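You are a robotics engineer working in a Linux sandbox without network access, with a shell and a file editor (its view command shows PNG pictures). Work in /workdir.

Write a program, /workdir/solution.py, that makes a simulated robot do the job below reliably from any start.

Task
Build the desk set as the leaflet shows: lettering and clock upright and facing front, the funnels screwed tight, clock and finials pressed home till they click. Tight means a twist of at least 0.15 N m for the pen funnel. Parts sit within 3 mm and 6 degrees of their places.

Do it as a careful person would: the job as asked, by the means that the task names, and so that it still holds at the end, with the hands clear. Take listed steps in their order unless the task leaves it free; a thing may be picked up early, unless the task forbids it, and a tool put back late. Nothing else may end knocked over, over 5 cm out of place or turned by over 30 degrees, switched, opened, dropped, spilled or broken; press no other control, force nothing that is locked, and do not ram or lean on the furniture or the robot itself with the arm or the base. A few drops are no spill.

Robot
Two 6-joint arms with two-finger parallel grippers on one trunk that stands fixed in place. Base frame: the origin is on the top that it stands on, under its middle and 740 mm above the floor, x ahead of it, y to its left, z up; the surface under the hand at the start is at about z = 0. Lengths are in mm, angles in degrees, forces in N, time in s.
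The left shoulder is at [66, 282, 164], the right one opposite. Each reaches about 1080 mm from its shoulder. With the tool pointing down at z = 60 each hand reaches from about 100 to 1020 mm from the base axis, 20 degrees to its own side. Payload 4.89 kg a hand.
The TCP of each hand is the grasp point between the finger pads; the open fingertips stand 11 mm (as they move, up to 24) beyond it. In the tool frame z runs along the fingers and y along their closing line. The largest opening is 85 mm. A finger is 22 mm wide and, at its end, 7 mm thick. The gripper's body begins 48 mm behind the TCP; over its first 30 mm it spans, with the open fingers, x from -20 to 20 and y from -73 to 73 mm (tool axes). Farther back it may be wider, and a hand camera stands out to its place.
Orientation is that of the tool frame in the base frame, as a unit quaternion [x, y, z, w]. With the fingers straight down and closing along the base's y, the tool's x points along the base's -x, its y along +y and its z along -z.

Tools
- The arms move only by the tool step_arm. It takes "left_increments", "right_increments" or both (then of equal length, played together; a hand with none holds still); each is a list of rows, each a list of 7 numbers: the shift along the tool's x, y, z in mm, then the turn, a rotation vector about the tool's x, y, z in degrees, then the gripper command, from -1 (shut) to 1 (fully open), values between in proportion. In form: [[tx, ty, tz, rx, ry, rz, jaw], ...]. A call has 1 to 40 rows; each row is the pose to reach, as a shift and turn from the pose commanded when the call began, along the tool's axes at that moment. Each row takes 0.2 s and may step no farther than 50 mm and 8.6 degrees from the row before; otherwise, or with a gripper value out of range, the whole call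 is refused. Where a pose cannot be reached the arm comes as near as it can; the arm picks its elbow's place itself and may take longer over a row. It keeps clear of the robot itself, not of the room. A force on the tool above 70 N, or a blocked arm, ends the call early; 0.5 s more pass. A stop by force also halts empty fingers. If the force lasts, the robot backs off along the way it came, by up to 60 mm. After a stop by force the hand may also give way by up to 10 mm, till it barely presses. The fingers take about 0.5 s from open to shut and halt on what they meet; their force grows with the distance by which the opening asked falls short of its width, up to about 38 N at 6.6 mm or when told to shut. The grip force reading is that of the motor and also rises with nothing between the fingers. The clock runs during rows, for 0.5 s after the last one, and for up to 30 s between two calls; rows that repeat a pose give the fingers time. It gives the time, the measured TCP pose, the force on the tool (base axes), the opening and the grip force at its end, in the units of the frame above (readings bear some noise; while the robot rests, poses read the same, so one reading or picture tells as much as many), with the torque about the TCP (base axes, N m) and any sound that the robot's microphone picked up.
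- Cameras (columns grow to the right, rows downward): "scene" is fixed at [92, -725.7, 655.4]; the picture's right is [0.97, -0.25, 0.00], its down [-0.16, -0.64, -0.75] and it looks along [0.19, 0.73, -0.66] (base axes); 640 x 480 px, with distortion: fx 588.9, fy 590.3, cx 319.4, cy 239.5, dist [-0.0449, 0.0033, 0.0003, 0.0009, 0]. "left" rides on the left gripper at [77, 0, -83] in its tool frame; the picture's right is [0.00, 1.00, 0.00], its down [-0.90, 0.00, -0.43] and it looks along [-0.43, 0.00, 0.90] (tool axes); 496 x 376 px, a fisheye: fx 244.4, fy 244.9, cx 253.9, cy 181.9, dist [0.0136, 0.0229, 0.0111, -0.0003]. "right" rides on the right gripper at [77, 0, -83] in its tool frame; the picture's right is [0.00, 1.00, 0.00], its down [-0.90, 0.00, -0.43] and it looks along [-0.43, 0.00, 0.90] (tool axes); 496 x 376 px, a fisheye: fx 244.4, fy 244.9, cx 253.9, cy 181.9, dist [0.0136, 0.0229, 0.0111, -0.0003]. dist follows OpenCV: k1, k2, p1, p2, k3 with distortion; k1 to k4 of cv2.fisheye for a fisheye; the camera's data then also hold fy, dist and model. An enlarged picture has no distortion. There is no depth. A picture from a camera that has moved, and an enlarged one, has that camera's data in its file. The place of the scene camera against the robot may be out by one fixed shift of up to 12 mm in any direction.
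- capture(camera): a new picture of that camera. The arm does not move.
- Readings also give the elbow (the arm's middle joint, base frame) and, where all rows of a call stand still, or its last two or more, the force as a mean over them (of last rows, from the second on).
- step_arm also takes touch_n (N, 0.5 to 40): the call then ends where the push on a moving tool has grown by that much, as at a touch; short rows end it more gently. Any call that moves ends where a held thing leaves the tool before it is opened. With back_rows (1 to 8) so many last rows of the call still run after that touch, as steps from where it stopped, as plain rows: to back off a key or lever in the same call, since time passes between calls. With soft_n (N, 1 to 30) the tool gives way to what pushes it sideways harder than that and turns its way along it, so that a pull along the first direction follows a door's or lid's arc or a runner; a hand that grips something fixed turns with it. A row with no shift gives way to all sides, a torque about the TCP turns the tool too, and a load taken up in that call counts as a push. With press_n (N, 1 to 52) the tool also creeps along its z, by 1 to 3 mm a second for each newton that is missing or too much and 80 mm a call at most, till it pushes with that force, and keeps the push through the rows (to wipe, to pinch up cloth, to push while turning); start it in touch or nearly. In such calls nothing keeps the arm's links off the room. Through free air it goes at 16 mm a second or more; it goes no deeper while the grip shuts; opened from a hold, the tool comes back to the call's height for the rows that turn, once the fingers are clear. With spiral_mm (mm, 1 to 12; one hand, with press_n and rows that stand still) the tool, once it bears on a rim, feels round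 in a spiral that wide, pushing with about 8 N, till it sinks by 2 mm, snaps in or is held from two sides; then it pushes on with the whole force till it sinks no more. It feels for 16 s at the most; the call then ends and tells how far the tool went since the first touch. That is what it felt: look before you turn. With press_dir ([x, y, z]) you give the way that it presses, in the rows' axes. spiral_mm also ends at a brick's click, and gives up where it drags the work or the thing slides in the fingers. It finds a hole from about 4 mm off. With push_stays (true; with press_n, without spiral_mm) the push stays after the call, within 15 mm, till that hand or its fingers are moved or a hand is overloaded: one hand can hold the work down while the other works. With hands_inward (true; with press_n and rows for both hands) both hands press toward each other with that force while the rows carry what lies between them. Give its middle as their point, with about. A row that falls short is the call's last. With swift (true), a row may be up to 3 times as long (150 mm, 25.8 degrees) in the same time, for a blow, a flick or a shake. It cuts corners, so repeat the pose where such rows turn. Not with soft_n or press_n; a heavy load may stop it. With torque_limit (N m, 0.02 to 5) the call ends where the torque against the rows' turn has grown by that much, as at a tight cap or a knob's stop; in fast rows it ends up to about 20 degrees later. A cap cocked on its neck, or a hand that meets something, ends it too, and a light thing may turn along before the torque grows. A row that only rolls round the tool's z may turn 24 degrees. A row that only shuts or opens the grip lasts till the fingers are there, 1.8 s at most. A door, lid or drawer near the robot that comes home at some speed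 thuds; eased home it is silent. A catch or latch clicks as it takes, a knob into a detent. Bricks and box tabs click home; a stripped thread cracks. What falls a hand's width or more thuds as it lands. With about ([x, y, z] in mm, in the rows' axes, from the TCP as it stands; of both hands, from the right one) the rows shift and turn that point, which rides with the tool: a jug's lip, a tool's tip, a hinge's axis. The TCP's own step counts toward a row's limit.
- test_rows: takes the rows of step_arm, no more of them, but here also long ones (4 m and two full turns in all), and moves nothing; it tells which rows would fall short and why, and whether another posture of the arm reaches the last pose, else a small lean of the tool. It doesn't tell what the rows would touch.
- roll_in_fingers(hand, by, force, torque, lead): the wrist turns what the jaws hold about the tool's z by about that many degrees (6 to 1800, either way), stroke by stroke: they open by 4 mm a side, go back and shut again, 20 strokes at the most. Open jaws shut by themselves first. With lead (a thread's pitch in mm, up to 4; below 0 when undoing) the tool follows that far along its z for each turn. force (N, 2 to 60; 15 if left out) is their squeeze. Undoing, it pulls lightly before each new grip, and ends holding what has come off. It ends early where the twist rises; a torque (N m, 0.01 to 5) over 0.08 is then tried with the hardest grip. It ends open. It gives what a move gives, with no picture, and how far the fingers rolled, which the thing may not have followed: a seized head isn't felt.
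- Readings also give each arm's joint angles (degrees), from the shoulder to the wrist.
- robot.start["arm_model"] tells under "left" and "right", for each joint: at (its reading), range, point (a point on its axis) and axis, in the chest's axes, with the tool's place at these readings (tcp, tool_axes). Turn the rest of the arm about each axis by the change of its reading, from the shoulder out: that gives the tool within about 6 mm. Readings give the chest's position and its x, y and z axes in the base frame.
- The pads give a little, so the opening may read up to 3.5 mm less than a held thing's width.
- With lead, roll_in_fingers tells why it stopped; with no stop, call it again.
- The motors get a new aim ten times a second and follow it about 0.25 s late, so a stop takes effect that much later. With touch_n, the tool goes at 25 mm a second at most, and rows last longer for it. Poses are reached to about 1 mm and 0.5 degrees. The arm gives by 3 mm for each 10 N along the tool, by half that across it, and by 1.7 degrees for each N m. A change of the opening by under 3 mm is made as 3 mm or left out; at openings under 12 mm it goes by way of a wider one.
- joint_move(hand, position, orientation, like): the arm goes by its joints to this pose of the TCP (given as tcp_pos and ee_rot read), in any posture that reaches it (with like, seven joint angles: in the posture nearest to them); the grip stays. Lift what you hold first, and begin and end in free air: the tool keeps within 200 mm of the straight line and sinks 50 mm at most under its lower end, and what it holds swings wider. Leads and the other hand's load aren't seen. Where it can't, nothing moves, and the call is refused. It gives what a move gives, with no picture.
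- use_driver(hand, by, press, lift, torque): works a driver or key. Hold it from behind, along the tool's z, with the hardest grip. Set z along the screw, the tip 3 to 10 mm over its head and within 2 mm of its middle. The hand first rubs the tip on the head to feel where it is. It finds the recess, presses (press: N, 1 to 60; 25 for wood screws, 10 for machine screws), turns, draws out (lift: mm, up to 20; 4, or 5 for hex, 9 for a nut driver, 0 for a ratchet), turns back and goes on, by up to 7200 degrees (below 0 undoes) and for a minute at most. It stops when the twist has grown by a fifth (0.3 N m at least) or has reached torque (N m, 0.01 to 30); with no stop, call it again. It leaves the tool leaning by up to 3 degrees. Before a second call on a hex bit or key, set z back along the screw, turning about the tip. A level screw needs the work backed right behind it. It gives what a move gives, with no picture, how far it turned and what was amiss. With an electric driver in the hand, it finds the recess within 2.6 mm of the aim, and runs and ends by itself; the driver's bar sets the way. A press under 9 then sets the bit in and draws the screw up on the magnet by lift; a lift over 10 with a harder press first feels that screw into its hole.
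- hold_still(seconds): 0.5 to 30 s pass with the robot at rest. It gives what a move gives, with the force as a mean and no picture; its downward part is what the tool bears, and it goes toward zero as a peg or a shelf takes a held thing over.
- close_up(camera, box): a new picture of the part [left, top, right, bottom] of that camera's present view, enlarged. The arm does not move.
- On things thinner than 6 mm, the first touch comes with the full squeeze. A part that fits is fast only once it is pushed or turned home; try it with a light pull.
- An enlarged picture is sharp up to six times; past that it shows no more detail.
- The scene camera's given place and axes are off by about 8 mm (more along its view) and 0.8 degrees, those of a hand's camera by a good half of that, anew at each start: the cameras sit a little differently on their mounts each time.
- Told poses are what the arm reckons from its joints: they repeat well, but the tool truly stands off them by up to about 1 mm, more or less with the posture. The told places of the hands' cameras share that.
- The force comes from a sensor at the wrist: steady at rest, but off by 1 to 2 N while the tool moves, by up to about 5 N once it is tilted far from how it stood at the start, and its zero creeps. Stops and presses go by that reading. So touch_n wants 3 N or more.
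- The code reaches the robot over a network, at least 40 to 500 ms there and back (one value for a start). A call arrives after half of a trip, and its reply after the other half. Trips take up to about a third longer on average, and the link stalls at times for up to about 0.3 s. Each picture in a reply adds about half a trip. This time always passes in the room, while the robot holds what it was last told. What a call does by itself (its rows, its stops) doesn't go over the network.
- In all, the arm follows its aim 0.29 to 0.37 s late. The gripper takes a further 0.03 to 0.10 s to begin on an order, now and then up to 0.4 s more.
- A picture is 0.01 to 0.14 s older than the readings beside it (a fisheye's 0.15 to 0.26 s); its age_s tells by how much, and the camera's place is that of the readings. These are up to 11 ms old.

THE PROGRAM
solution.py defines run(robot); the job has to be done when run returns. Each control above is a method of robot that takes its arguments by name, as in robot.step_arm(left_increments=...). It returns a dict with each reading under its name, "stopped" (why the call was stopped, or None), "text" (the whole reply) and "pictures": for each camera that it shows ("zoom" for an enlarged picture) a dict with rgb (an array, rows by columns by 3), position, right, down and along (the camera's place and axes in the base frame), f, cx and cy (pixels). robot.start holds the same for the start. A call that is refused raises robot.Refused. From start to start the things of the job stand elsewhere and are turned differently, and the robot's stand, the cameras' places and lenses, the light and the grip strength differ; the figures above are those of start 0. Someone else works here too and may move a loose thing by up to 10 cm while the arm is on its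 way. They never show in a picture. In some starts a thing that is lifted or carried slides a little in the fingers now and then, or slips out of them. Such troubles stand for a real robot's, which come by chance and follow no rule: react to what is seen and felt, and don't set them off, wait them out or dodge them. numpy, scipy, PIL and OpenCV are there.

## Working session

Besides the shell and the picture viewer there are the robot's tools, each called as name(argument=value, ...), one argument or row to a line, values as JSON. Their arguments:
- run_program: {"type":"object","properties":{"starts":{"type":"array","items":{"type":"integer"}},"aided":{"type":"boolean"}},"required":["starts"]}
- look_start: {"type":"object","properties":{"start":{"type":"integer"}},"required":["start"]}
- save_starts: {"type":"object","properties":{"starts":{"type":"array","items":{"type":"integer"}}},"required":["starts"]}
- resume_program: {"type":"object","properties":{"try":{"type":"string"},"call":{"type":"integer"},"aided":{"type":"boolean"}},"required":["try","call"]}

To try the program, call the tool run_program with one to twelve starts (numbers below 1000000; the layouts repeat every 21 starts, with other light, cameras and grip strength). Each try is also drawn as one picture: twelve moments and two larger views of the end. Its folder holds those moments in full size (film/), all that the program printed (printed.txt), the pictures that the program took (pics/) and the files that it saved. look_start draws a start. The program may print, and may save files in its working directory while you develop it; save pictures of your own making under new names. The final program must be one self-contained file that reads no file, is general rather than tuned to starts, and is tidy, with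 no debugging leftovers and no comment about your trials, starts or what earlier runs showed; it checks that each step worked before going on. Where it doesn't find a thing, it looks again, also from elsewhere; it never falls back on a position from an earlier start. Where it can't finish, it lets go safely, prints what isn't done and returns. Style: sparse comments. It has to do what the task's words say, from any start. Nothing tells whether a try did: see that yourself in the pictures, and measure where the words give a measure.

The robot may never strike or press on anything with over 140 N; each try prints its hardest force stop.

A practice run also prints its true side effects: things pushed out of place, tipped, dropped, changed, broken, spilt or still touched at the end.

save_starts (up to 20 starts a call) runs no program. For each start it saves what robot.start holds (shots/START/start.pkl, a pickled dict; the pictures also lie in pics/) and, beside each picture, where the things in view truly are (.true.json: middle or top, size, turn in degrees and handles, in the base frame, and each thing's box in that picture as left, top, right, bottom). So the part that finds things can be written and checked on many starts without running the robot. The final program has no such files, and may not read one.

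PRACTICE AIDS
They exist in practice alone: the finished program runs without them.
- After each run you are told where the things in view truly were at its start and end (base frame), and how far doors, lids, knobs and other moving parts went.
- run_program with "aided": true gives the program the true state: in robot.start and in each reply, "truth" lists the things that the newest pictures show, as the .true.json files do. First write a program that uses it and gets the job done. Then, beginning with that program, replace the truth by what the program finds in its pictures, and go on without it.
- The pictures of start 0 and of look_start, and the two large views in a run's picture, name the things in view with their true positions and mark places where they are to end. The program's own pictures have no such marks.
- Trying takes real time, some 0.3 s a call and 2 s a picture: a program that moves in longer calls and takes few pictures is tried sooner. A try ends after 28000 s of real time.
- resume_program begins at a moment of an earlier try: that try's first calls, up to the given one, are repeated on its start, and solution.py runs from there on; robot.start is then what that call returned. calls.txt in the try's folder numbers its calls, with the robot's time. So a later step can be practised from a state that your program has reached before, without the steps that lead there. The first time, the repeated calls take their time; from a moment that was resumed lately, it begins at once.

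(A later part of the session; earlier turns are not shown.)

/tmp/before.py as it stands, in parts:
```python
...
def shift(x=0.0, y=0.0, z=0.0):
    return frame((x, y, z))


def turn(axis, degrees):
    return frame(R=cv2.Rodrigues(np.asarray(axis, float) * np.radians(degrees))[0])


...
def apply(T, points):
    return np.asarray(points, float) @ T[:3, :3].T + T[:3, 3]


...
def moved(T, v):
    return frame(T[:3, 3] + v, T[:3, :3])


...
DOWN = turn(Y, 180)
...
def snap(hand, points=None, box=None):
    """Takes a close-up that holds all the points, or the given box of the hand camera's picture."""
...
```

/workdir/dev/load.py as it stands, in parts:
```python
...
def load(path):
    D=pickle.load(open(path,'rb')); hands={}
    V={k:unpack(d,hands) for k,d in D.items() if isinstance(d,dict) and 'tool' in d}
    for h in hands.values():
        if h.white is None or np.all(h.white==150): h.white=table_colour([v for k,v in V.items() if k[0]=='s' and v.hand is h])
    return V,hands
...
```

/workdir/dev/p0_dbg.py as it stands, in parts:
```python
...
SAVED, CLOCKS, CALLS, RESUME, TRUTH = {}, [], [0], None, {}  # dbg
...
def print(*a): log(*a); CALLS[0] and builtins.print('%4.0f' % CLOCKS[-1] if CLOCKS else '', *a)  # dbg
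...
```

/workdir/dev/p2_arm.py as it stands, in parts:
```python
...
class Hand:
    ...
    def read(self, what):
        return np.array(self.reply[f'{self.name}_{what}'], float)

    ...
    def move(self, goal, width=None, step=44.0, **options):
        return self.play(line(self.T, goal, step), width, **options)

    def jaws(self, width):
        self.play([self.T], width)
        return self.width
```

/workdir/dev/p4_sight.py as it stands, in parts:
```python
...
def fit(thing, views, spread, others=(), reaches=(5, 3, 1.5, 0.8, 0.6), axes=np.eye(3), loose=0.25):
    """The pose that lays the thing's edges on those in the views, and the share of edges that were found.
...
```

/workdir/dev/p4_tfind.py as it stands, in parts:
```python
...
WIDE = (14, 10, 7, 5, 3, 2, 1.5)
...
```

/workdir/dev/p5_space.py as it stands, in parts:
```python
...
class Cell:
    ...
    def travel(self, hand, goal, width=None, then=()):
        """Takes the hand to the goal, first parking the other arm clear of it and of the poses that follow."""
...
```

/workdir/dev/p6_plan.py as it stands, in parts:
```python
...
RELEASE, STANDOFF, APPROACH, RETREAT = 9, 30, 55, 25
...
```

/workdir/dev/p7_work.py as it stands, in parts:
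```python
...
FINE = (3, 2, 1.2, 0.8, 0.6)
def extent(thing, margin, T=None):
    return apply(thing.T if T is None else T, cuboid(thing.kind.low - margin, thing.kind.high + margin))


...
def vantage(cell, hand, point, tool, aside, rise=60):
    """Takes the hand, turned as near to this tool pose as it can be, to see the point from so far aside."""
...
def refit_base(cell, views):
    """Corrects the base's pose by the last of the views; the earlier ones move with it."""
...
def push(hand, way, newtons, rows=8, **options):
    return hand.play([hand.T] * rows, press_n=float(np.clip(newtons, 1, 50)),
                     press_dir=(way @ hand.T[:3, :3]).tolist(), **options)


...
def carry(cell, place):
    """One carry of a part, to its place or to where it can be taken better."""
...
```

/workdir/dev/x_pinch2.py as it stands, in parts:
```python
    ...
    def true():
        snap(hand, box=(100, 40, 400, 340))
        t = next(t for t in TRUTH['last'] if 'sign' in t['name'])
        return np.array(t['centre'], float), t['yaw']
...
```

run_program(
  starts=[105,106,107,108,109,110,111,113,114,115,116,117],
)

```text
start 105: the program ran to its end; ended at 1311 s after 498 calls; force stops 0; side effects: none; picture: runs/061_start105/film.png
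truly, at the start (base frame, mm): marble base middle [215.0, 11.0, 20.0], turned 1.0 degrees; brass rosette middle [448.0, -266.0, 5.0], turned -15.0 degrees; desk pen middle [431.0, 262.0, 81.0], turned -81.0 degrees; slotted pillar middle [283.0, 240.0, 51.0], turned -81.0 degrees; brass rosette middle [289.0, -327.0, 5.0], turned 51.0 degrees; desk pen middle [441.0, 208.0, 81.0], turned -81.0 degrees; slotted pillar middle [291.0, 185.0, 51.0], turned -171.0 degrees; engraved sign middle [361.0, 224.0, 41.0], turned -81.0 degrees; clock case middle [413.0, -100.0, 11.0], turned 152.0 degrees; pen funnel middle [252.0, -132.0, 23.0], turned 67.0 degrees; ball finial middle [143.0, -198.0, 25.0], turned -65.0 degrees; pen funnel middle [293.0, -189.0, 42.0], turned -65.0 degrees; ball finial middle [167.0, -248.0, 25.0], turned -65.0 degrees; clock insert middle [382.0, 77.0, 9.0], turned 121.0 degrees; desk set leaflet middle [599.0, -136.0, 133.0], turned -90.0 degrees; desk set rack middle [361.0, 224.0, 18.0], turned -81.0 degrees
truly, at the end (base frame, mm): marble base middle [215.0, 12.0, 20.0], turned 0.0 degrees; brass rosette middle [127.0, 30.0, 27.0], turned 47.0 degrees; desk pen middle [302.0, 32.0, 122.0], turned -120.0 degrees; slotted pillar middle [261.0, -22.0, 39.0], turned -180.0 degrees; brass rosette middle [303.0, 31.0, 27.0], turned 69.0 degrees; desk pen middle [126.0, 28.0, 122.0], turned -134.0 degrees; slotted pillar middle [169.0, -22.0, 39.0], turned 0.0 degrees; engraved sign middle [216.0, -22.0, 43.0], turned 0.0 degrees; clock case middle [215.0, 38.0, 56.0], turned 0.0 degrees; pen funnel middle [303.0, 31.0, 61.0], turned -115.0 degrees; ball finial middle [169.0, -22.0, 75.0], turned -67.0 degrees; pen funnel middle [127.0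, 30.0, 61.0], turned -100.0 degrees; ball finial middle [261.0, -22.0, 75.0], turned -52.0 degrees; clock insert middle [215.0, 27.0, 72.0], turned 0.0 degrees; pen barrel middle [279.0, -469.0, 49.0], turned -90.0 degrees; pen barrel middle [319.0, -469.0, 49.0], turned -90.0 degrees
 158 Trying again: the clock case is not where it was.
1208 Trying again: the pen slid in the fingers.
1310 The desk set is built.

start 106: the program ran to its end; ended at 1491 s after 553 calls; force stops 0; side effects: none; picture: runs/061_start106/film.png
truly, at the start (base frame, mm): marble base middle [275.0, -20.0, 20.0], turned -90.0 degrees; brass rosette middle [448.0, -300.0, 5.0], turned 87.0 degrees; desk pen middle [366.0, 233.0, 81.0], turned -100.0 degrees; slotted pillar middle [218.0, 260.0, 51.0], turned -100.0 degrees; brass rosette middle [361.0, -372.0, 5.0], turned -64.0 degrees; desk pen middle [358.0, 179.0, 81.0], turned -100.0 degrees; slotted pillar middle [209.0, 205.0, 51.0], turned 170.0 degrees; engraved sign middle [287.0, 220.0, 41.0], turned -100.0 degrees; clock case middle [424.0, -19.0, 11.0], turned -155.0 degrees; pen funnel middle [361.0, -192.0, 42.0], turned -83.0 degrees; ball finial middle [222.0, -208.0, 25.0], turned -83.0 degrees; pen funnel middle [358.0, -261.0, 23.0], turned -3.0 degrees; ball finial middle [209.0, -261.0, 19.0], turned -100.0 degrees; desk set leaflet middle [589.0, -64.0, 133.0], turned -89.0 degrees; trim board middle [295.0, -228.0, 11.0], turned -83.0 degrees; pen barrel middle [399.0, -469.0, 49.0], turned -90.0 degrees
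truly, at the end (base frame, mm): marble base middle [273.0, -21.0, 20.0], turned -90.0 degrees; brass rosette middle [292.0, 67.0, 27.0], turned 159.0 degrees; desk pen middle [290.0, -110.0, 122.0], turned -136.0 degrees; slotted pillar middle [239.0, -67.0, 39.0], turned 90.0 degrees; brass rosette middle [290.0, -110.0, 27.0], turned -63.0 degrees; desk pen middle [293.0, 65.0, 122.0], turned -121.0 degrees; slotted pillar middle [240.0, 25.0, 39.0], turned -90.0 degrees; engraved sign middle [239.0, -21.0, 43.0], turned -91.0 degrees; clock case middle [300.0, -21.0, 56.0], turned -90.0 degrees; pen funnel middle [292.0, 67.0, 61.0], turned -69.0 degrees; ball finial middle [240.0, 25.0, 75.0], turned -54.0 degrees; pen funnel middle [290.0, -109.0, 61.0], turned 167.0 degrees; ball finial middle [239.0, -67.0, 75.0], turned -40.0 degrees; clock insert middle [288.0, -21.0, 72.0], turned -90.0 degrees; pen barrel middle [279.0, -469.0, 49.0], turned -90.0 degrees; pen barrel middle [239.0, -469.0, 49.0], turned -90.0 degrees
 297 Trying again: the clock did not come with the fingers.
 787 Trying again: the rosette slipped.
1490 The desk set is built.

start 107: the program ran to its end; ended at 1166 s after 476 calls; force stops 0; side effects: none; picture: runs/061_start107/film.png
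truly, at the start (base frame, mm): marble base middle [195.0, -114.0, 20.0], turned -172.0 degrees; brass rosette middle [185.0, -295.0, 5.0], turned 91.0 degrees; desk pen middle [320.0, 114.0, 81.0], turned -101.0 degrees; slotted pillar middle [172.0, 143.0, 51.0], turned -101.0 degrees; brass rosette middle [474.0, -328.0, 5.0], turned 110.0 degrees; desk pen middle [312.0, 60.0, 81.0], turned -101.0 degrees; slotted pillar middle [162.0, 88.0, 51.0], turned 169.0 degrees; engraved sign middle [241.0, 102.0, 41.0], turned -101.0 degrees; clock case middle [406.0, -58.0, 11.0], turned -40.0 degrees; pen funnel middle [399.0, -233.0, 42.0], turned -83.0 degrees; ball finial middle [250.0, -232.0, 20.0], turned 22.0 degrees; pen funnel middle [405.0, -289.0, 42.0], turned -83.0 degrees; ball finial middle [266.0, -305.0, 25.0], turned -83.0 degrees; clock insert middle [401.0, 88.0, 9.0], turned -78.0 degrees; desk set leaflet middle [597.0, 18.0, 133.0], turned -88.0 degrees; pen refill middle [400.0, -572.0, 55.0], turned -90.0 degrees
truly, at the end (base frame, mm): marble base middle [194.0, -114.0, 20.0], turned -173.0 degrees; brass rosette middle [284.0, -121.0, 27.0], turned 99.0 degrees; desk pen middle [109.0, -142.0, 122.0], turned -143.0 degrees; slotted pillar middle [144.0, -86.0, 39.0], turned 8.0 degrees; brass rosette middle [110.0, -143.0, 27.0], turned 84.0 degrees; desk pen middle [283.0, -122.0, 122.0], turned -112.0 degrees; slotted pillar middle [236.0, -75.0, 39.0], turned -173.0 degrees; engraved sign middle [190.0, -80.0, 43.0], turned -173.0 degrees; clock case middle [197.0, -140.0, 56.0], turned -172.0 degrees; pen funnel middle [284.0, -121.0, 61.0], turned -75.0 degrees; ball finial middle [144.0, -86.0, 75.0], turned -40.0 degrees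; pen funnel middle [109.0, -143.0, 61.0], turned -131.0 degrees; ball finial middle [236.0, -75.0, 75.0], turned -78.0 degrees; clock insert middle [196.0, -128.0, 72.0], turned -172.0 degrees; pen barrel middle [279.0, -519.0, 49.0], turned -90.0 degrees; pen barrel middle [239.0, -519.0, 49.0], turned -90.0 degrees
1166 The desk set is built.

start 108: the program ran to its end; ended at 1627 s after 539 calls; force stops 0; side effects: none; picture: runs/061_start108/film.png
truly, at the start (base frame, mm): marble base middle [135.0, -31.0, 20.0], turned 86.0 degrees; brass rosette middle [448.0, -121.0, 5.0], turned 38.0 degrees; desk pen middle [350.0, 237.0, 81.0], turned -98.0 degrees; slotted pillar middle [202.0, 260.0, 51.0], turned -98.0 degrees; brass rosette middle [265.0, -367.0, 5.0], turned 14.0 degrees; desk pen middle [344.0, 183.0, 81.0], turned -98.0 degrees; slotted pillar middle [194.0, 204.0, 51.0], turned 172.0 degrees; engraved sign middle [272.0, 222.0, 41.0], turned -98.0 degrees; clock case middle [271.0, 67.0, 11.0], turned 5.0 degrees; pen funnel middle [384.0, -207.0, 42.0], turned -90.0 degrees; ball finial middle [259.0, -210.0, 19.0], turned 22.0 degrees; pen funnel middle [384.0, -263.0, 42.0], turned -90.0 degrees; ball finial middle [244.0, -263.0, 25.0], turned -90.0 degrees; clock insert middle [386.0, 68.0, 9.0], turned 61.0 degrees; desk set leaflet middle [614.0, 36.0, 133.0], turned -93.0 degrees; pen barrel middle [399.0, -469.0, 49.0], turned -90.0 degrees
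truly, at the end (base frame, mm): marble base middle [134.0, -31.0, 20.0], turned 86.0 degrees; brass rosette middle [122.0, 58.0, 27.0], turned 79.0 degrees; desk pen middle [120.0, 57.0, 122.0], turned -154.0 degrees; slotted pillar middle [171.0, 13.0, 39.0], turned -93.0 degrees; brass rosette middle [110.0, -117.0, 27.0], turned 15.0 degrees; desk pen middle [108.0, -118.0, 122.0], turned -155.0 degrees; slotted pillar middle [165.0, -79.0, 39.0], turned 87.0 degrees; engraved sign middle [168.0, -34.0, 43.0], turned 86.0 degrees; clock case middle [108.0, -29.0, 56.0], turned 87.0 degrees; pen funnel middle [110.0, -118.0, 61.0], turned -128.0 degrees; ball finial middle [171.0, 13.0, 75.0], turned 169.0 degrees; pen funnel middle [122.0, 58.0, 61.0], turned -56.0 degrees; ball finial middle [165.0, -79.0, 75.0], turned -86.0 degrees; clock insert middle [120.0, -30.0, 72.0], turned 87.0 degrees; pen barrel middle [279.0, -469.0, 49.0], turned -90.0 degrees; pen barrel middle [319.0, -469.0, 49.0], turned -90.0 degrees
 200 Trying again: the clock case has moved.
1626 The desk set is built.

start 109: the program ran to its end; ended at 1196 s after 471 calls; force stops 0; side effects: none; picture: runs/061_start109/film.png
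truly, at the start (base frame, mm): marble base middle [243.0, -14.0, 20.0], turned -128.0 degrees; desk pen middle [371.0, 260.0, 81.0], turned -80.0 degrees; slotted pillar middle [223.0, 237.0, 51.0], turned -80.0 degrees; brass rosette middle [477.0, -343.0, 5.0], turned 139.0 degrees; desk pen middle [382.0, 207.0, 81.0], turned -80.0 degrees; slotted pillar middle [232.0, 181.0, 51.0], turned -170.0 degrees; engraved sign middle [301.0, 222.0, 41.0], turned -80.0 degrees; clock case middle [431.0, -72.0, 11.0], turned 176.0 degrees; pen funnel middle [377.0, -190.0, 42.0], turned -88.0 degrees; ball finial middle [237.0, -195.0, 25.0], turned -88.0 degrees; pen funnel middle [361.0, -234.0, 23.0], turned 49.0 degrees; ball finial middle [239.0, -251.0, 25.0], turned -88.0 degrees; clock insert middle [447.0, 35.0, 9.0], turned -77.0 degrees; desk set leaflet middle [596.0, -33.0, 133.0], turned -90.0 degrees; trim board middle [308.0, -220.0, 11.0], turned -88.0 degrees; desk set rack middle [301.0, 222.0, 18.0], turned -80.0 degrees
truly, at the end (base frame, mm): marble base middle [242.0, -15.0, 20.0], turned -128.0 degrees; brass rosette middle [202.0, -96.0, 27.0], turned 39.0 degrees; desk pen middle [202.0, -96.0, 122.0], turned -130.0 degrees; slotted pillar middle [187.0, -31.0, 39.0], turned 52.0 degrees; brass rosette middle [311.0, 43.0, 27.0], turned -173.0 degrees; desk pen middle [311.0, 43.0, 122.0], turned -113.0 degrees; slotted pillar middle [244.0, 42.0, 39.0], turned -128.0 degrees; engraved sign middle [215.0, 5.0, 43.0], turned -128.0 degrees; clock case middle [263.0, -31.0, 56.0], turned -127.0 degrees; pen funnel middle [311.0, 43.0, 61.0], turned -77.0 degrees; ball finial middle [244.0, 42.0, 75.0], turned -68.0 degrees; pen funnel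 middle [202.0, -95.0, 61.0], turned -144.0 degrees; ball finial middle [187.0, -31.0, 75.0], turned -75.0 degrees; clock insert middle [254.0, -24.0, 72.0], turned -127.0 degrees; pen barrel middle [279.0, -469.0, 49.0], turned -90.0 degrees; pen barrel middle [319.0, -469.0, 49.0], turned -90.0 degrees
1196 The desk set is built.

start 110: the program ran to its end; ended at 1722 s after 694 calls; force stops 0; side effects: none; picture: runs/061_start110/film.png
truly, at the start (base frame, mm): marble base middle [215.0, -80.0, 20.0], turned -91.0 degrees; brass rosette middle [81.0, -107.0, 5.0], turned 173.0 degrees; desk pen middle [345.0, 190.0, 81.0], turned -85.0 degrees; slotted pillar middle [195.0, 180.0, 51.0], turned -85.0 degrees; brass rosette middle [-26.0, -202.0, 5.0], turned 178.0 degrees; desk pen middle [351.0, 136.0, 81.0], turned -85.0 degrees; slotted pillar middle [200.0, 124.0, 51.0], turned -175.0 degrees; engraved sign middle [272.0, 158.0, 41.0], turned -85.0 degrees; clock case middle [362.0, -31.0, 11.0], turned 151.0 degrees; pen funnel middle [304.0, -288.0, 42.0], turned -73.0 degrees; ball finial middle [170.0, -328.0, 25.0], turned -73.0 degrees; pen funnel middle [320.0, -341.0, 42.0], turned -73.0 degrees; ball finial middle [171.0, -383.0, 19.0], turned -172.0 degrees; clock insert middle [182.0, 301.0, 9.0], turned -132.0 degrees; desk set leaflet middle [565.0, -18.0, 133.0], turned -87.0 degrees; pen barrel middle [349.0, -519.0, 49.0], turned -90.0 degrees
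truly, at the end (base frame, mm): marble base middle [214.0, -80.0, 20.0], turned -91.0 degrees; brass rosette middle [232.0, 8.0, 27.0], turned -162.0 degrees; desk pen middle [231.0, -166.0, 122.0], turned -120.0 degrees; slotted pillar middle [179.0, -125.0, 39.0], turned 91.0 degrees; brass rosette middle [230.0, -168.0, 27.0], turned 166.0 degrees; desk pen middle [232.0, 7.0, 122.0], turned -105.0 degrees; slotted pillar middle [180.0, -33.0, 39.0], turned -91.0 degrees; engraved sign middle [179.0, -79.0, 43.0], turned -91.0 degrees; clock case middle [240.0, -80.0, 56.0], turned -90.0 degrees; pen funnel middle [233.0, 8.0, 61.0], turned -85.0 degrees; ball finial middle [180.0, -33.0, 75.0], turned -55.0 degrees; pen funnel middle [231.0, -168.0, 61.0], turned -94.0 degrees; ball finial middle [179.0, -125.0, 75.0], turned 166.0 degrees; clock insert middle [228.0, -80.0, 72.0], turned -90.0 degrees; pen barrel middle [269.0, -519.0, 49.0], turned -90.0 degrees; pen barrel middle [309.0, -519.0, 49.0], turned -90.0 degrees
 459 Trying again: the pillar slipped.
 654 Trying again: the pillar slid in the fingers.
 778 Trying again: the left hand was stopped on its way: left hand out of reach, approached as far as the arm can.
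 856 Trying again: no clear way for the left hand.
 883 Trying again: the left arm can't take the finial that way.
 959 Trying again: the finial slipped.
1174 Trying again: the rosette did not come with the fingers.
1722 The desk set is built.

start 111: the program ran to its end; ended at 1207 s after 491 calls; force stops 0; side effects: none; picture: runs/061_start111/film.png
truly, at the start (base frame, mm): marble base middle [275.0, -20.0, 20.0], turned -90.0 degrees; brass rosette middle [155.0, -130.0, 5.0], turned 92.0 degrees; desk pen middle [401.0, 274.0, 81.0], turned -73.0 degrees; slotted pillar middle [257.0, 233.0, 51.0], turned -73.0 degrees; brass rosette middle [392.0, -376.0, 5.0], turned 126.0 degrees; desk pen middle [418.0, 223.0, 81.0], turned -73.0 degrees; slotted pillar middle [273.0, 179.0, 51.0], turned -163.0 degrees; engraved sign middle [336.0, 227.0, 41.0], turned -73.0 degrees; clock case middle [420.0, -10.0, 11.0], turned 101.0 degrees; pen funnel middle [418.0, -219.0, 42.0], turned -86.0 degrees; ball finial middle [294.0, -235.0, 20.0], turned 37.0 degrees; pen funnel middle [422.0, -275.0, 42.0], turned -86.0 degrees; ball finial middle [282.0, -284.0, 25.0], turned -86.0 degrees; clock insert middle [139.0, -38.0, 9.0], turned 92.0 degrees; desk set leaflet middle [613.0, -106.0, 133.0], turned -86.0 degrees; desk set rack middle [336.0, 227.0, 18.0], turned -73.0 degrees
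truly, at the end (base frame, mm): marble base middle [274.0, -21.0, 20.0], turned -90.0 degrees; brass rosette middle [292.0, 67.0, 27.0], turned 120.0 degrees; desk pen middle [291.0, -110.0, 122.0], turned -128.0 degrees; slotted pillar middle [240.0, -67.0, 39.0], turned 90.0 degrees; brass rosette middle [291.0, -110.0, 27.0], turned 178.0 degrees; desk pen middle [291.0, 65.0, 122.0], turned -105.0 degrees; slotted pillar middle [240.0, 25.0, 39.0], turned -89.0 degrees; engraved sign middle [240.0, -20.0, 43.0], turned -90.0 degrees; clock case middle [300.0, -20.0, 56.0], turned -90.0 degrees; pen funnel middle [292.0, 67.0, 61.0], turned -82.0 degrees; ball finial middle [240.0, -67.0, 75.0], turned 22.0 degrees; pen funnel middle [291.0, -109.0, 61.0], turned -83.0 degrees; ball finial middle [240.0, 25.0, 75.0], turned -68.0 degrees; clock insert middle [289.0, -20.0, 72.0], turned -90.0 degrees; pen barrel middle [279.0, -469.0, 49.0], turned -90.0 degrees; pen barrel middle [319.0, -469.0, 49.0], turned -90.0 degrees
1207 The desk set is built.

start 113: the program ran to its end; ended at 1353 s after 551 calls; force stops 0; side effects: none; picture: runs/061_start113/film.png
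truly, at the start (base frame, mm): marble base middle [193.0, -59.0, 20.0], turned 86.0 degrees; brass rosette middle [381.0, -363.0, 14.0], turned -98.0 degrees; desk pen middle [388.0, 242.0, 81.0], turned -70.0 degrees; slotted pillar middle [247.0, 192.0, 51.0], turned -70.0 degrees; brass rosette middle [166.0, -310.0, 5.0], turned 95.0 degrees; desk pen middle [409.0, 192.0, 81.0], turned -70.0 degrees; slotted pillar middle [266.0, 139.0, 51.0], turned -160.0 degrees; engraved sign middle [327.0, 191.0, 41.0], turned -70.0 degrees; clock case middle [340.0, -104.0, 11.0], turned 19.0 degrees; pen funnel middle [423.0, -264.0, 42.0], turned -78.0 degrees; ball finial middle [287.0, -294.0, 25.0], turned -78.0 degrees; pen funnel middle [435.0, -319.0, 42.0], turned -78.0 degrees; ball finial middle [286.0, -364.0, 19.0], turned -155.0 degrees; clock insert middle [438.0, 31.0, 9.0], turned 10.0 degrees; desk set leaflet middle [604.0, -127.0, 133.0], turned -94.0 degrees; pen refill middle [400.0, -572.0, 55.0], turned -90.0 degrees
truly, at the end (base frame, mm): marble base middle [192.0, -59.0, 20.0], turned 86.0 degrees; brass rosette middle [181.0, 30.0, 27.0], turned -163.0 degrees; desk pen middle [181.0, 29.0, 122.0], turned -109.0 degrees; slotted pillar middle [229.0, -16.0, 39.0], turned -95.0 degrees; brass rosette middle [168.0, -146.0, 27.0], turned 97.0 degrees; desk pen middle [169.0, -147.0, 122.0], turned -124.0 degrees; slotted pillar middle [222.0, -108.0, 39.0], turned 86.0 degrees; engraved sign middle [226.0, -62.0, 43.0], turned 86.0 degrees; clock case middle [166.0, -58.0, 56.0], turned 86.0 degrees; pen funnel middle [168.0, -146.0, 61.0], turned -105.0 degrees; ball finial middle [222.0, -108.0, 75.0], turned -58.0 degrees; pen funnel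 middle [180.0, 30.0, 61.0], turned -37.0 degrees; ball finial middle [229.0, -16.0, 75.0], turned 79.0 degrees; clock insert middle [178.0, -58.0, 72.0], turned 86.0 degrees; pen barrel middle [279.0, -519.0, 49.0], turned -90.0 degrees; pen barrel middle [319.0, -519.0, 49.0], turned -90.0 degrees
 153 Trying again: the clock case has moved.
1353 The desk set is built.

start 114: the program ran to its end; ended at 1383 s after 490 calls; force stops 0; side effects: none; picture: runs/061_start114/film.png
truly, at the start (base frame, mm): marble base middle [293.0, 10.0, 20.0], turned -86.0 degrees; brass rosette middle [406.0, -114.0, 5.0], turned -29.0 degrees; desk pen middle [340.0, 287.0, 81.0], turned -76.0 degrees; slotted pillar middle [194.0, 252.0, 51.0], turned -76.0 degrees; brass rosette middle [128.0, -51.0, 5.0], turned 174.0 degrees; desk pen middle [355.0, 235.0, 81.0], turned -76.0 degrees; slotted pillar middle [208.0, 198.0, 51.0], turned -166.0 degrees; engraved sign middle [274.0, 243.0, 41.0], turned -76.0 degrees; clock case middle [154.0, 40.0, 11.0], turned 15.0 degrees; pen funnel middle [346.0, -196.0, 42.0], turned -103.0 degrees; ball finial middle [210.0, -164.0, 25.0], turned -103.0 degrees; pen funnel middle [318.0, -260.0, 23.0], turned -59.0 degrees; ball finial middle [197.0, -219.0, 25.0], turned -103.0 degrees; clock insert middle [420.0, -29.0, 9.0], turned 105.0 degrees; desk set leaflet middle [595.0, 43.0, 133.0], turned -83.0 degrees; pen barrel middle [399.0, -419.0, 49.0], turned -90.0 degrees
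truly, at the end (base frame, mm): marble base middle [292.0, 10.0, 20.0], turned -87.0 degrees; brass rosette middle [315.0, -77.0, 27.0], turned -18.0 degrees; desk pen middle [313.0, -79.0, 122.0], turned -116.0 degrees; slotted pillar middle [261.0, -38.0, 39.0], turned 93.0 degrees; brass rosette middle [305.0, 99.0, 27.0], turned 154.0 degrees; desk pen middle [304.0, 97.0, 122.0], turned -103.0 degrees; slotted pillar middle [256.0, 54.0, 39.0], turned -86.0 degrees; engraved sign middle [258.0, 8.0, 43.0], turned -87.0 degrees; clock case middle [318.0, 11.0, 56.0], turned -86.0 degrees; pen funnel middle [305.0, 99.0, 61.0], turned -88.0 degrees; ball finial middle [256.0, 54.0, 75.0], turned -80.0 degrees; pen funnel middle [315.0, -77.0, 61.0], turned 97.0 degrees; ball finial middle [261.0, -38.0, 75.0], turned -92.0 degrees; clock insert middle [306.0, 10.0, 72.0], turned -86.0 degrees; pen barrel middle [279.0, -419.0, 49.0], turned -90.0 degrees; pen barrel middle [319.0, -419.0, 49.0], turned -90.0 degrees
1383 The desk set is built.

start 115: the program ran to its end; ended at 1304 s after 494 calls; force stops 0; side effects: none; picture: runs/061_start115/film.png
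truly, at the start (base frame, mm): marble base middle [217.0, -59.0, 20.0], turned -98.0 degrees; brass rosette middle [328.0, -125.0, 5.0], turned 180.0 degrees; desk pen middle [403.0, 231.0, 81.0], turned -74.0 degrees; slotted pillar middle [258.0, 193.0, 51.0], turned -74.0 degrees; brass rosette middle [478.0, -356.0, 5.0], turned 166.0 degrees; desk pen middle [419.0, 179.0, 81.0], turned -74.0 degrees; slotted pillar middle [273.0, 139.0, 51.0], turned -164.0 degrees; engraved sign middle [338.0, 186.0, 41.0], turned -74.0 degrees; clock case middle [411.0, -191.0, 11.0], turned 80.0 degrees; pen funnel middle [362.0, -288.0, 42.0], turned -77.0 degrees; ball finial middle [205.0, -312.0, 20.0], turned 145.0 degrees; pen funnel middle [375.0, -342.0, 42.0], turned -77.0 degrees; ball finial middle [239.0, -375.0, 25.0], turned -77.0 degrees; clock insert middle [370.0, 16.0, 9.0], turned 96.0 degrees; desk set leaflet middle [616.0, -30.0, 133.0], turned -87.0 degrees; pen barrel middle [399.0, -519.0, 49.0], turned -90.0 degrees
truly, at the end (base frame, mm): marble base middle [216.0, -59.0, 20.0], turned -98.0 degrees; brass rosette middle [246.0, 25.0, 27.0], turned -165.0 degrees; desk pen middle [221.0, -150.0, 122.0], turned -128.0 degrees; slotted pillar middle [176.0, -100.0, 39.0], turned 82.0 degrees; brass rosette middle [221.0, -149.0, 27.0], turned 155.0 degrees; desk pen middle [245.0, 26.0, 122.0], turned -112.0 degrees; slotted pillar middle [189.0, -8.0, 39.0], turned -98.0 degrees; engraved sign middle [182.0, -54.0, 43.0], turned -98.0 degrees; clock case middle [242.0, -62.0, 56.0], turned -98.0 degrees; pen funnel middle [246.0, 26.0, 61.0], turned -44.0 degrees; ball finial middle [176.0, -100.0, 75.0], turned -21.0 degrees; pen funnel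 middle [221.0, -148.0, 61.0], turned -62.0 degrees; ball finial middle [189.0, -8.0, 75.0], turned -76.0 degrees; clock insert middle [230.0, -61.0, 72.0], turned -98.0 degrees; pen barrel middle [279.0, -519.0, 49.0], turned -90.0 degrees; pen barrel middle [319.0, -519.0, 49.0], turned -90.0 degrees
1304 The desk set is built.

start 116: the program ran to its end; ended at 1697 s after 689 calls; force stops 0; side effects: none; picture: runs/061_start116/film.png
truly, at the start (base frame, mm): marble base middle [179.0, -93.0, 20.0], turned -92.0 degrees; brass rosette middle [350.0, -393.0, 5.0], turned 143.0 degrees; desk pen middle [325.0, 189.0, 81.0], turned -92.0 degrees; slotted pillar middle [175.0, 196.0, 51.0], turned -92.0 degrees; brass rosette middle [413.0, -82.0, 5.0], turned 108.0 degrees; desk pen middle [325.0, 135.0, 81.0], turned -92.0 degrees; slotted pillar middle [173.0, 140.0, 51.0], turned 178.0 degrees; engraved sign middle [249.0, 165.0, 41.0], turned -92.0 degrees; clock case middle [315.0, -102.0, 11.0], turned -27.0 degrees; pen funnel middle [447.0, -248.0, 23.0], turned -80.0 degrees; ball finial middle [294.0, -259.0, 25.0], turned -91.0 degrees; pen funnel middle [433.0, -318.0, 42.0], turned -91.0 degrees; ball finial middle [293.0, -315.0, 25.0], turned -91.0 degrees; clock insert middle [398.0, 17.0, 9.0], turned 108.0 degrees; desk set leaflet middle [561.0, 55.0, 133.0], turned -91.0 degrees; pen barrel middle [399.0, -519.0, 49.0], turned -90.0 degrees
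truly, at the end (base frame, mm): marble base middle [179.0, -93.0, 20.0], turned -92.0 degrees; brass rosette middle [194.0, -181.0, 27.0], turned 142.0 degrees; desk pen middle [196.0, -184.0, 122.0], turned -136.0 degrees; slotted pillar middle [143.0, -138.0, 39.0], turned 89.0 degrees; brass rosette middle [200.0, -5.0, 27.0], turned 136.0 degrees; desk pen middle [200.0, -7.0, 122.0], turned -122.0 degrees; slotted pillar middle [146.0, -46.0, 39.0], turned -92.0 degrees; engraved sign middle [144.0, -92.0, 43.0], turned -92.0 degrees; clock case middle [205.0, -93.0, 56.0], turned -92.0 degrees; pen funnel middle [194.0, -181.0, 61.0], turned -126.0 degrees; ball finial middle [146.0, -46.0, 75.0], turned -98.0 degrees; pen funnel middle [199.0, -5.0, 61.0], turned -63.0 degrees; ball finial middle [143.0, -138.0, 75.0], turned -101.0 degrees; clock insert middle [193.0, -93.0, 72.0], turned -92.0 degrees; pen barrel middle [279.0, -519.0, 49.0], turned -90.0 degrees; pen barrel middle [239.0, -519.0, 49.0], turned -90.0 degrees
 257 Trying again: the clock is not where it was.
 401 Trying again: the clock slipped.
1258 Trying again: the funnel slipped.
1697 The desk set is built.

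start 117: the program ran to its end; ended at 1585 s after 569 calls; force stops 0; side effects: none; picture: runs/061_start117/film.png
truly, at the start (base frame, mm): marble base middle [290.0, -61.0, 20.0], turned 95.0 degrees; brass rosette middle [132.0, -289.0, 5.0], turned 156.0 degrees; desk pen middle [251.0, 184.0, 81.0], turned -107.0 degrees; slotted pillar middle [108.0, 231.0, 51.0], turned -107.0 degrees; brass rosette middle [257.0, -237.0, 17.0], turned 10.0 degrees; desk pen middle [237.0, 132.0, 81.0], turned -107.0 degrees; slotted pillar middle [92.0, 177.0, 51.0], turned 163.0 degrees; engraved sign middle [171.0, 182.0, 41.0], turned -107.0 degrees; clock case middle [87.0, -158.0, 11.0], turned -85.0 degrees; pen funnel middle [335.0, -236.0, 23.0], turned -50.0 degrees; ball finial middle [194.0, -257.0, 25.0], turned -90.0 degrees; pen funnel middle [334.0, -313.0, 42.0], turned -90.0 degrees; ball finial middle [185.0, -296.0, 19.0], turned -23.0 degrees; clock insert middle [370.0, -395.0, 9.0], turned 66.0 degrees; desk set leaflet middle [531.0, 44.0, 133.0], turned -82.0 degrees; pen barrel middle [349.0, -519.0, 49.0], turned -90.0 degrees
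truly, at the end (base frame, mm): marble base middle [289.0, -62.0, 20.0], turned 95.0 degrees; brass rosette middle [279.0, -150.0, 27.0], turned -178.0 degrees; desk pen middle [264.0, 25.0, 122.0], turned -130.0 degrees; slotted pillar middle [319.0, -13.0, 39.0], turned -85.0 degrees; brass rosette middle [263.0, 25.0, 27.0], turned 44.0 degrees; desk pen middle [280.0, -150.0, 122.0], turned -132.0 degrees; slotted pillar middle [327.0, -105.0, 39.0], turned 96.0 degrees; engraved sign middle [323.0, -59.0, 43.0], turned 95.0 degrees; clock case middle [263.0, -63.0, 56.0], turned 95.0 degrees; pen funnel middle [264.0, 25.0, 61.0], turned -144.0 degrees; ball finial middle [327.0, -105.0, 75.0], turned -69.0 degrees; pen funnel middle [279.0, -151.0, 61.0], turned -103.0 degrees; ball finial middle [319.0, -13.0, 75.0], turned -124.0 degrees; clock insert middle [275.0, -62.0, 72.0], turned 95.0 degrees; pen barrel middle [269.0, -519.0, 49.0], turned -90.0 degrees; pen barrel middle [309.0, -519.0, 49.0], turned -90.0 degrees
 165 Trying again: the clock case is not where it was.
1585 The desk set is built.
```

```bash
cd /workdir; cp -r dev bak/dev_061; grep -n -A14 "^PEN\b\|^FUNNEL\b" dev/p4_kinds.py | cut -c1-170 | head -60; for s in 116 114 109 117; do echo == $s; awk '/ckpt [0-9]* held pen/{p=1} p' runs/061_start$s/log.txt | grep "slid\|verify pen\|  load\|host\|ckpt" | cut -c1-130; done
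```

```text
260:FUNNEL = Kind('funnel', [DARK, GOLD],
261-              [Piece(DARK, lathe((9.1, 0), (11.6, 55.2))), Piece(GOLD, lathe((12.25, 55.2), (12.25, 60))),
262-               Piece(DARK, lathe((10.55, 60)), 1, Z, against=GOLD)],
263-              [rod(12, 0, 60)], ups=(Z, (1, 0, 0.045), (1, 0, 0.3), (1, 0, -0.2)),
264-              grips=[Grip((0, 0, 50), 24, 12, roll) for roll in ANY_ROLL],
265-              turning=slantwise(22, (44, 54, 32), (9, 5.5)) + crosswise(22, (36, 48, 22, 12), (7, 3.5))
266-              + endwise(30, 60, (7.5, 3)) + leaning(37, 24, (20, -20, 35)))
267:PEN = Kind('pen', [RED],
268-           [Piece(GOLD, lathe((0.6, 0), (4.4, 14))), Piece(RED, lathe((4.4, 14), (5.2, 30), (5.2, 68))),
269-            Piece(GOLD, lathe((5.7, 68), (5.7, 72.5))), Piece(RED, lathe((5.2, 72.5), (2.7, 148), (1.2, 150)))],
270-           [rod(5.7, 0, 150)], ups=((1, 0, 0.0),),
271-           grips=[Grip((0, 0, 112), 8, 12, roll) for roll in ANY_ROLL] + slantwise(10, (96,), (4.2,), (0, 180), 20),
272-           turning=crosswise(11, (70, 45, 95), (4,)))
== 116
1570 ckpt 630 held pen
1573   host [ 0.22 -0.02 -0.08 -0.07 -0.66  0.05] share 0.96
1575   load [-0.2  -0.07  0.29  0.09 -0.07 -0.  ] shares [ 0.47  0.44 17.  ] 8.8
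1575   host [-0.72  0.13 -0.21  0.36 -0.15  0.06] share 0.84
1585   slid None False short 1.44 [-0.1   0.84 -1.43  0.51 -0.02 -0.11] F [ 0.5 -0.4 10. ] 
1589   verify pen [-0.59 -0.03 -0.24 -1.38  1.06  0.04] share 0.57 cover 0.12
1589 ckpt 641 pen
1628 ckpt 656 held pen
1635   host [ 0.06 -0.06  0.01 -0.18 -0.2   0.06] share 1.00
1637   load [-0.35 -0.11  0.12  0.2  -0.08  0.  ] shares [0.7  0.69 8.  ] 8.8
1637   host [-0.12  0.05  0.06  0.16  0.35  0.02] share 0.86
1646   slid None False short 1.31 [-0.22  0.82 -1.31 -0.07  0.07 -0.2 ] F [-0.2 -0.2  9.3] 
1650   verify pen [-1.15 -0.06  1.5  -1.5   3.52 -0.16] share 0.70 cover -0.02
1693   verify pen [ 0.15  0.   -0.34 -0.48  1.8   0.07] share 0.83 cover 0.35
1693   verify pen [ 0.3  -0.37  0.21 -0.58  1.95 -0.05] share 0.93 cover 0.25
== 114
1264 ckpt 436 held pen
1267   host [-0.11 -0.1  -0.09 -0.25  0.19  0.02] share 1.00
1269   load [-0.14  0.19 -0.29  0.04  0.09  0.  ] shares [0.76 0.64 8.  ] 8.8
1269   host [ 0.46  0.24 -0.36  0.25 -1.78 -0.08] share 0.84
1280   slid None False short 1.82 [ 0.51  0.2  -1.82 -0.18  0.34  0.49] F [-0.1  0.1  7.5] 
1282   slid None False short 1.72 [ 0.41  0.22 -1.72 -0.17  0.5   0.49] F [ 0.   1.1 11. ] 
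1287   verify pen [-0.71 -0.22 -0.24  0.69  0.97 -0.13] share 0.79 cover 0.4
1287 ckpt 448 pen
1325 ckpt 462 held pen
1329   host [ 0.03 -0.02 -0.07 -0.08 -0.13 -0.01] share 1.00
1332   load [ 0.05  0.03 -0.06  0.08  0.01 -0.  ] shares [0.81 0.76 8.  ] 8.8
1332   host [-0.23  0.17 -0.02  0.27  0.51 -0.01] share 0.90
1342   slid None False short 0.92 [-0.84  0.13 -0.92 -0.18  0.64 -0.13] F [ 0.7 -0.7  8.9] 
1347   verify pen [ 0.15  0.24  0.66  1.56  0.82 -0.05] share 0.75 cover 0.31
1377   verify pen [ 0.32 -0.38 -1.71  0.18  0.94  0.06] share 0.88 cover 0.55
1377   verify pen [-0.11 -0.47 -1.28  1.51  1.77  0.01] share 0.89 cover 0.03
== 109
1099 ckpt 421 held pen
1101   host [ 0.11  0.1  -0.04  0.31 -0.29 -0.06] share 1.00
1103   load [-0.45 -0.36 -0.12  0.16 -0.04  0.  ] shares [0.78 0.74 8.  ] 8.7
1103   host [ 0.48 -0.02 -0.01  0.11 -0.91 -0.04] share 0.82
1113   slid None False short 0.81 [-0.01 -0.81 -0.81  0.06 -0.03 -0.34] F [-0.6  2.2 11.3] 
1117   verify pen [ 0.39 -0.22  0.03  0.01 -0.56  0.12] share 0.78 cover 0.57
1117 ckpt 432 pen
1145 ckpt 445 held pen
1150   host [ 0.05 -0.01 -0.04 -0.03 -0.14  0.06] share 1.00
1152   load [-0.05 -0.17  2.05  0.31  0.27 -0.  ] shares [0.7  0.72 8.  ] 8.7
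1152   host [-0.31  0.03 -0.01 -0.07  0.48  0.03] share 0.91
1161   slid None False short -0.85 [ 0.74  0.42  0.84  0.61 -0.79  0.11] F [ 0.3  0.3 10.2] 
1166   verify pen [-0.1   0.14  0.47 -0.07 -0.06 -0.1 ] share 0.65 cover 0.55
1192   verify pen [ 0.24 -0.   -0.38  0.19  0.1  -0.05] share 0.91 cover 0.69
1192   verify pen [ 0.04 -0.22 -0.85 -0.01 -0.19 -0.03] share 0.91 cover 0.73
== 117
1462 ckpt 513 held pen
1465   host [-0.19 -0.07 -0.06 -0.26  0.48  0.04] share 1.00
1467   load [ 0.58  0.16  0.24 -1.26  0.6  -0.06] shares [0.56 0.66 8.  ] 8.8
1467   host [-0.21  0.98 -0.17  0.41  0.52 -0.07] share 0.97
1478   slid None False short 0.73 [ 0.14  0.13 -0.73 -0.41 -0.19 -0.08] F [ 1.1 -0.4  8.3] 
1482   verify pen [-0.15  0.22  0.02  0.98  0.44 -0.02] share 0.68 cover 0.49
1482 ckpt 524 pen
1515 ckpt 536 held pen
1517   host [-0.3  -0.2  -0.04 -0.58  0.84  0.1 ] share 0.91
1520   load [-0.99  0.19  3.19 -0.63  0.47  0.01] shares [ 0.42  0.42 17.  ] 8.8
1520   host [-0.26  0.31 -0.02  0.37  0.79  0.15] share 0.92
1531   slid None False short -1.53 [-0.14  0.08  1.53 -0.06  0.24  0.33] F [0.5 0.8 9.9] 
1536   verify pen [-0.14  0.29  0.15  0.15  0.09  0.13] share 0.53 cover 0.47
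1573   verify pen [ 0.33 -0.51 -2.1   0.44 -0.04 -0.18] share 0.90 cover 0.64
1573   verify pen [-0.04 -0.35 -1.25  0.08 -0.46  0.04] share 0.85 cover 0.56
```

```bash
cd /workdir; cat dev/resume.sh; grep -n "ckpt" runs/061_start114/log.txt | tail -4; sed -n 460,490p runs/061_start114/calls.txt | awk '{printf "%s:%s:%s ",$1,$2,substr($4,1,4)}'; grep -n "release\|pivot" dev/p4_kinds.py dev/p4_sight.py | head; ls dev/x_*; cat dev/x_b.py 2>/dev/null | head -30; python3 - <<'E'
import json,glob
f=glob.glob('/workdir/shots/0/pics/*scene.true.json')[0]
d=json.load(open(f)); d=d if isinstance(d,list) else d.get('things',d)
print([t for t in d if 'pen' in t['name']][:2])
E
```

```text
#!/bin/bash
# resume.sh RUN CALL [experiment file]: builds solution.py with that checkpoint's state
cd /workdir; dev/build.sh $3 $4
python3 - "$1" "$2" <<'PY'
import sys,pickle,glob,base64,zlib
D=pickle.load(open(glob.glob(f'/workdir/runs/{sys.argv[1]}*')[0]+'/x.pkl','rb'))
k=[k for k in D if k.startswith(f'ckpt {sys.argv[2]} ')][-1]
open('/workdir/solution.py','a').write(f"\nimport zlib  # dbg\nRESUME = pickle.loads(zlib.decompress(base64.b64decode({base64.b64encode(zlib.compress(pickle.dumps(D[k])))!r})))  # dbg\n")
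print(k)
PY
264:1231 ckpt 423 pen
271:1264 ckpt 436 held pen
282:1287 ckpt 448 pen
289:1325 ckpt 462 held pen
460:1319.4:step 461:1321.5:step 462:1325.2:step 463:1329.0:step 464:1329.5:clos 465:1331.7:step 466:1332.1:clos 467:1333.1:test 468:1335.2:step 469:1336.9:step 470:1342.4:step 471:1344.7:step 472:1346.9:step 473:1347.4:clos 474:1350.0:step 475:1354.7:step 476:1357.0:step 477:1357.4:clos 478:1360.5:step 479:1360.9:clos 480:1363.6:step 481:1364.0:clos 482:1366.5:step 483:1366.9:clos 484:1369.5:step 485:1369.9:clos 486:1372.8:step 487:1373.2:clos 488:1377.0:step 489:1377.4:clos 490:1382.6:step dev/p4_kinds.py:110:    release is how much wider the fingers open to leave it in its place.
dev/p4_kinds.py:114:                 release=9, fixture=False):
dev/p4_kinds.py:115:        self.name, self.colours, self.pieces, self.release, self.fixture = name, colours, pieces, release, fixture
dev/p4_kinds.py:147:    def pivot(self):
dev/p4_kinds.py:216:             [rod(22.5, 0, 17)], ups=(Z, -Z), release=21,
dev/p4_kinds.py:245:            ups=(-Y,), twins=HALF_TURNS, release=4,
dev/p4_sight.py:101:    T, centre = thing.T.copy(), thing.pivot
dev/x_a.py
dev/x_b.py
dev/x_go.py
dev/x_m1.py
dev/x_mess.py
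dev/x_pinch.py
dev/x_pinch2.py
dev/x_sign.py
def _run(robot):
    robot = Counted(robot)
    cell = Cell(robot); L, R = cell.hands
    for hand in cell.hands: hand.move(moved(hand.T, Z * max(0, 340 - hand.T[2, 3])))
    out = []
    for park in (2, 3, 1):
        cell.drive(R, R.arm.pose(PARKS[park]))
        cell.drive(L, shift(330, -200, 300) @ DOWN)
        for width in (48, 32) if park == 2 else (48,):
            L.jaws(width)
            for az in (30, 70) if park == 2 and width == 48 else (30,):
                for tilt in (0, 15, 30, 42, 55, 65):
                    for z in (30, 60, 100) if width == 48 and az == 30 else (30,):
                        def P(d): return frame(np.r_[60, -420, z] + d * heading(az)) @ turn(Z, az) @ turn(Y, tilt) @ DOWN
                        ds = np.arange(190, 80, -3.0)
                        poses = [P(250)] + [P(d) for d in ds]
                        r = robot.test_rows(**L.rows(poses, width))
                        w = next((v for k, v in r.items() if 'fall short' in k), None)
                        k = int(re.search(r'\d+', w)[0]) - 1 if w else None
                        log(park, width, az, tilt, z, k and ds[k - 1], w and w[w.index('('):][:80])
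                        if k: out.append((R.q, width, poses[k], poses[k - 1], w))
    SAVED['out'] = out
[{'name': 'desk pen', 'centre': [431.0, 262.0, 81.0], 'size': [11.0, 11.0, 150.0], 'yaw': -81.0, 'tilt': 2, 'foot_top_z': [6.0, 156.0], 'box': [356, 68, 364, 125]}, {'name': 'desk pen', 'centre': [441.0, 208.0, 81.0], 'size': [11.0, 11.0, 150.0], 'yaw': -81.0, 'tilt': 2, 'foot_top_z': [6.0, 156.0], 'box': [369, 80, 379, 139]}]
```

```bash
cd /workdir; cat > dev/x_pen.py <<'E'
def experiment(cell, steps, more):
    place = next(p for p in steps if not p.thing)
    hand = next(h for h in cell.hands if h.held)
    rec = {}
    g = globals(); orig = g['let_go']
    def spy(h, w, back=RETREAT):
        rec['T'], rec['w'], rec['back'] = h.T, w, back
        orig(h, w, back)
    g['let_go'] = spy
    carry(cell, place)
    g['let_go'] = orig
    pen = place.thing
    print('rec', rec['w'], rec['back'], rec['T'][:3, 3])
    up = rec['T'] @ shift(z=-rec['back'])
    def measure(tag):
        views = []
        for turned in 90, 0:
            vantage(cell, hand, pen.middle, cell.base.T @ turn(Z, turned) @ DOWN, 130, 100)
            views.append(snap(hand, extent(pen, 12)))
        refit_base(cell, views)
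        goal = place.goal(cell.base); pen.T = goal
        T, share = fit(pen, views, (1, 1, 1, 4, 4, 1), cell.things, WIDE[2:] + FINE)
        print(tag, 'axis deg', np.degrees(T[:2, 2]), 'tip', (T - goal)[:3, 3], 'middle', apply(T, (0, 0, 75)) - apply(goal, (0, 0, 75)), 'share %.2f' % share,
              [(t['name'][:6], t['centre'], t['tilt']) for t in TRUTH.get('last', ()) if ('desk pen' in t['name'] or 'funnel' in t['name']) and np.linalg.norm(np.array(t['centre'][:2]) - goal[:2, 3]) < 20])
        pen.T = goal
    def regrip():
        cell.travel(hand, up @ shift(z=-15), 26)
        hand.move(rec['T'], step=8, touch_n=5)
        hand.jaws(0)
    measure('first')
    for tag, v in ('+x', X), ('-y', -Y):
        regrip()
        hand.move(moved(hand.T, 8 * v), step=0.8, touch_n=3)
        print('  pushed', tag, hand.T[:3, 3] - rec['T'][:3, 3], hand.read('force'))
        hand.jaws(26); hand.move(hand.T @ shift(z=-rec['back']), step=15)
        measure(tag)
    for n in 0, 9, 20:
        regrip()
        if n: push(hand, -Z, n)
        print('  at', hand.T[:3, 3] - rec['T'][:3, 3], hand.read('force'))
        hand.jaws(rec['w']); hand.move(hand.T @ shift(z=-rec['back']), step=15)
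        measure(f'push {n}')
E
dev/resume.sh 061_start114 462 x_pen.py; cat dev/p8_dbg.py
```

```text
ckpt 462 held pen
_run = run  # dbg
def run(robot):  # dbg
    try: _run(robot)  # dbg
    except SystemExit: pass  # dbg
    finally: pickle.dump(SAVED, open('x.pkl', 'wb')); open('log.txt', 'w').write(LOG.getvalue())  # dbg
```

resume_program(
  try="061_start114",
  call=462,
  aided=true,
)

```text
start 114: the program ran to its end; ended at 1525 s after 73 calls; force stops 0; side effects: none; picture: runs/062_start114/film.png
truly, at the start (base frame, mm): marble base middle [293.0, 10.0, 20.0], turned -86.0 degrees; brass rosette middle [406.0, -114.0, 5.0], turned -29.0 degrees; desk pen middle [340.0, 287.0, 81.0], turned -76.0 degrees; slotted pillar middle [194.0, 252.0, 51.0], turned -76.0 degrees; brass rosette middle [128.0, -51.0, 5.0], turned 174.0 degrees; desk pen middle [355.0, 235.0, 81.0], turned -76.0 degrees; slotted pillar middle [208.0, 198.0, 51.0], turned -166.0 degrees; engraved sign middle [274.0, 243.0, 41.0], turned -76.0 degrees; clock case middle [154.0, 40.0, 11.0], turned 15.0 degrees; pen funnel middle [346.0, -196.0, 42.0], turned -103.0 degrees; ball finial middle [210.0, -164.0, 25.0], turned -103.0 degrees; pen funnel middle [318.0, -260.0, 23.0], turned -59.0 degrees; ball finial middle [197.0, -219.0, 25.0], turned -103.0 degrees; clock insert middle [420.0, -29.0, 9.0], turned 105.0 degrees; desk set leaflet middle [595.0, 43.0, 133.0], turned -83.0 degrees; pen barrel middle [399.0, -419.0, 49.0], turned -90.0 degrees
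truly, at the end (base frame, mm): marble base middle [292.0, 10.0, 20.0], turned -87.0 degrees; brass rosette middle [315.0, -77.0, 27.0], turned -18.0 degrees; desk pen middle [314.0, -81.0, 122.0], turned -113.0 degrees; slotted pillar middle [261.0, -38.0, 39.0], turned 93.0 degrees; brass rosette middle [305.0, 99.0, 27.0], turned 154.0 degrees; desk pen middle [304.0, 97.0, 122.0], turned -103.0 degrees; slotted pillar middle [256.0, 54.0, 39.0], turned -86.0 degrees; engraved sign middle [258.0, 8.0, 43.0], turned -87.0 degrees; clock case middle [318.0, 11.0, 56.0], turned -86.0 degrees; pen funnel middle [305.0, 99.0, 61.0], turned -88.0 degrees; ball finial middle [256.0, 54.0, 75.0], turned -80.0 degrees; pen funnel middle [315.0, -77.0, 61.0], turned 97.0 degrees; ball finial middle [261.0, -38.0, 75.0], turned -92.0 degrees; clock insert middle [306.0, 10.0, 72.0], turned -86.0 degrees; trim board middle [271.0, -208.0, 11.0], turned -103.0 degrees; desk set leaflet middle [595.0, 43.0, 133.0], turned -83.0 degrees
1349 rec 17 58.09200713148025 [315.1 -77.5 170.2]
1367 first axis deg [ 2.04 -2.97] tip [-0.97  1.7   0.17] middle [ 1.7  -2.19  0.02] share 0.91 [('desk p', [317.0, -80.0, 122.0], 3), ('pen fu', [315.0, -77.0, 61.0], 0)]
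1378   pushed +x [2.2 0.6 0.2] [-1.4  0.3  0.1]
1397 +x axis deg [ 1.09 -2.04] tip [-0.31  1.44  0.27] middle [ 1.12 -1.23  0.21] share 0.94 [('desk p', [316.0, -79.0, 122.0], 2), ('pen fu', [315.0, -77.0, 61.0], 0)]
1409   pushed -y [-0.3 -4.  -0.7] [0.  2.3 0.5]
1428 -y axis deg [-0.03 -4.09] tip [-0.07  2.55  0.4 ] middle [-0.11 -2.8   0.21] share 0.94 [('desk p', [315.0, -81.0, 122.0], 4), ('pen fu', [315.0, -77.0, 61.0], 0)]
1438   at [-0.7 -0.2  0. ] [0.8 0.2 0.8]
1456 push 0 axis deg [-1.09 -3.61] tip [0.16 2.4  0.5 ] middle [-1.26 -2.33  0.34] share 0.93 [('desk p', [314.0, -80.0, 122.0], 4), ('pen fu', [315.0, -77.0, 61.0], 0)]
1469   at [ 0.1 -0.3 -0.4] [0.  0.4 7.1]
1490 push 9 axis deg [-0.82 -4.04] tip [0.13 2.61 0.64] middle [-0.94 -2.67  0.45] share 0.93 [('desk p', [314.0, -81.0, 122.0], 4), ('pen fu', [315.0, -77.0, 61.0], 0)]
1502   at [ 0.1 -0.7 -0.4] [-0.6  1.4 18.5]
1524 push 20 axis deg [-1.12 -4.14] tip [0.47 2.74 0.92] middle [-1.   -2.68  0.71] share 0.92 [('desk p', [314.0, -81.0, 122.0], 4), ('pen fu', [315.0, -77.0, 61.0], 0)]
```

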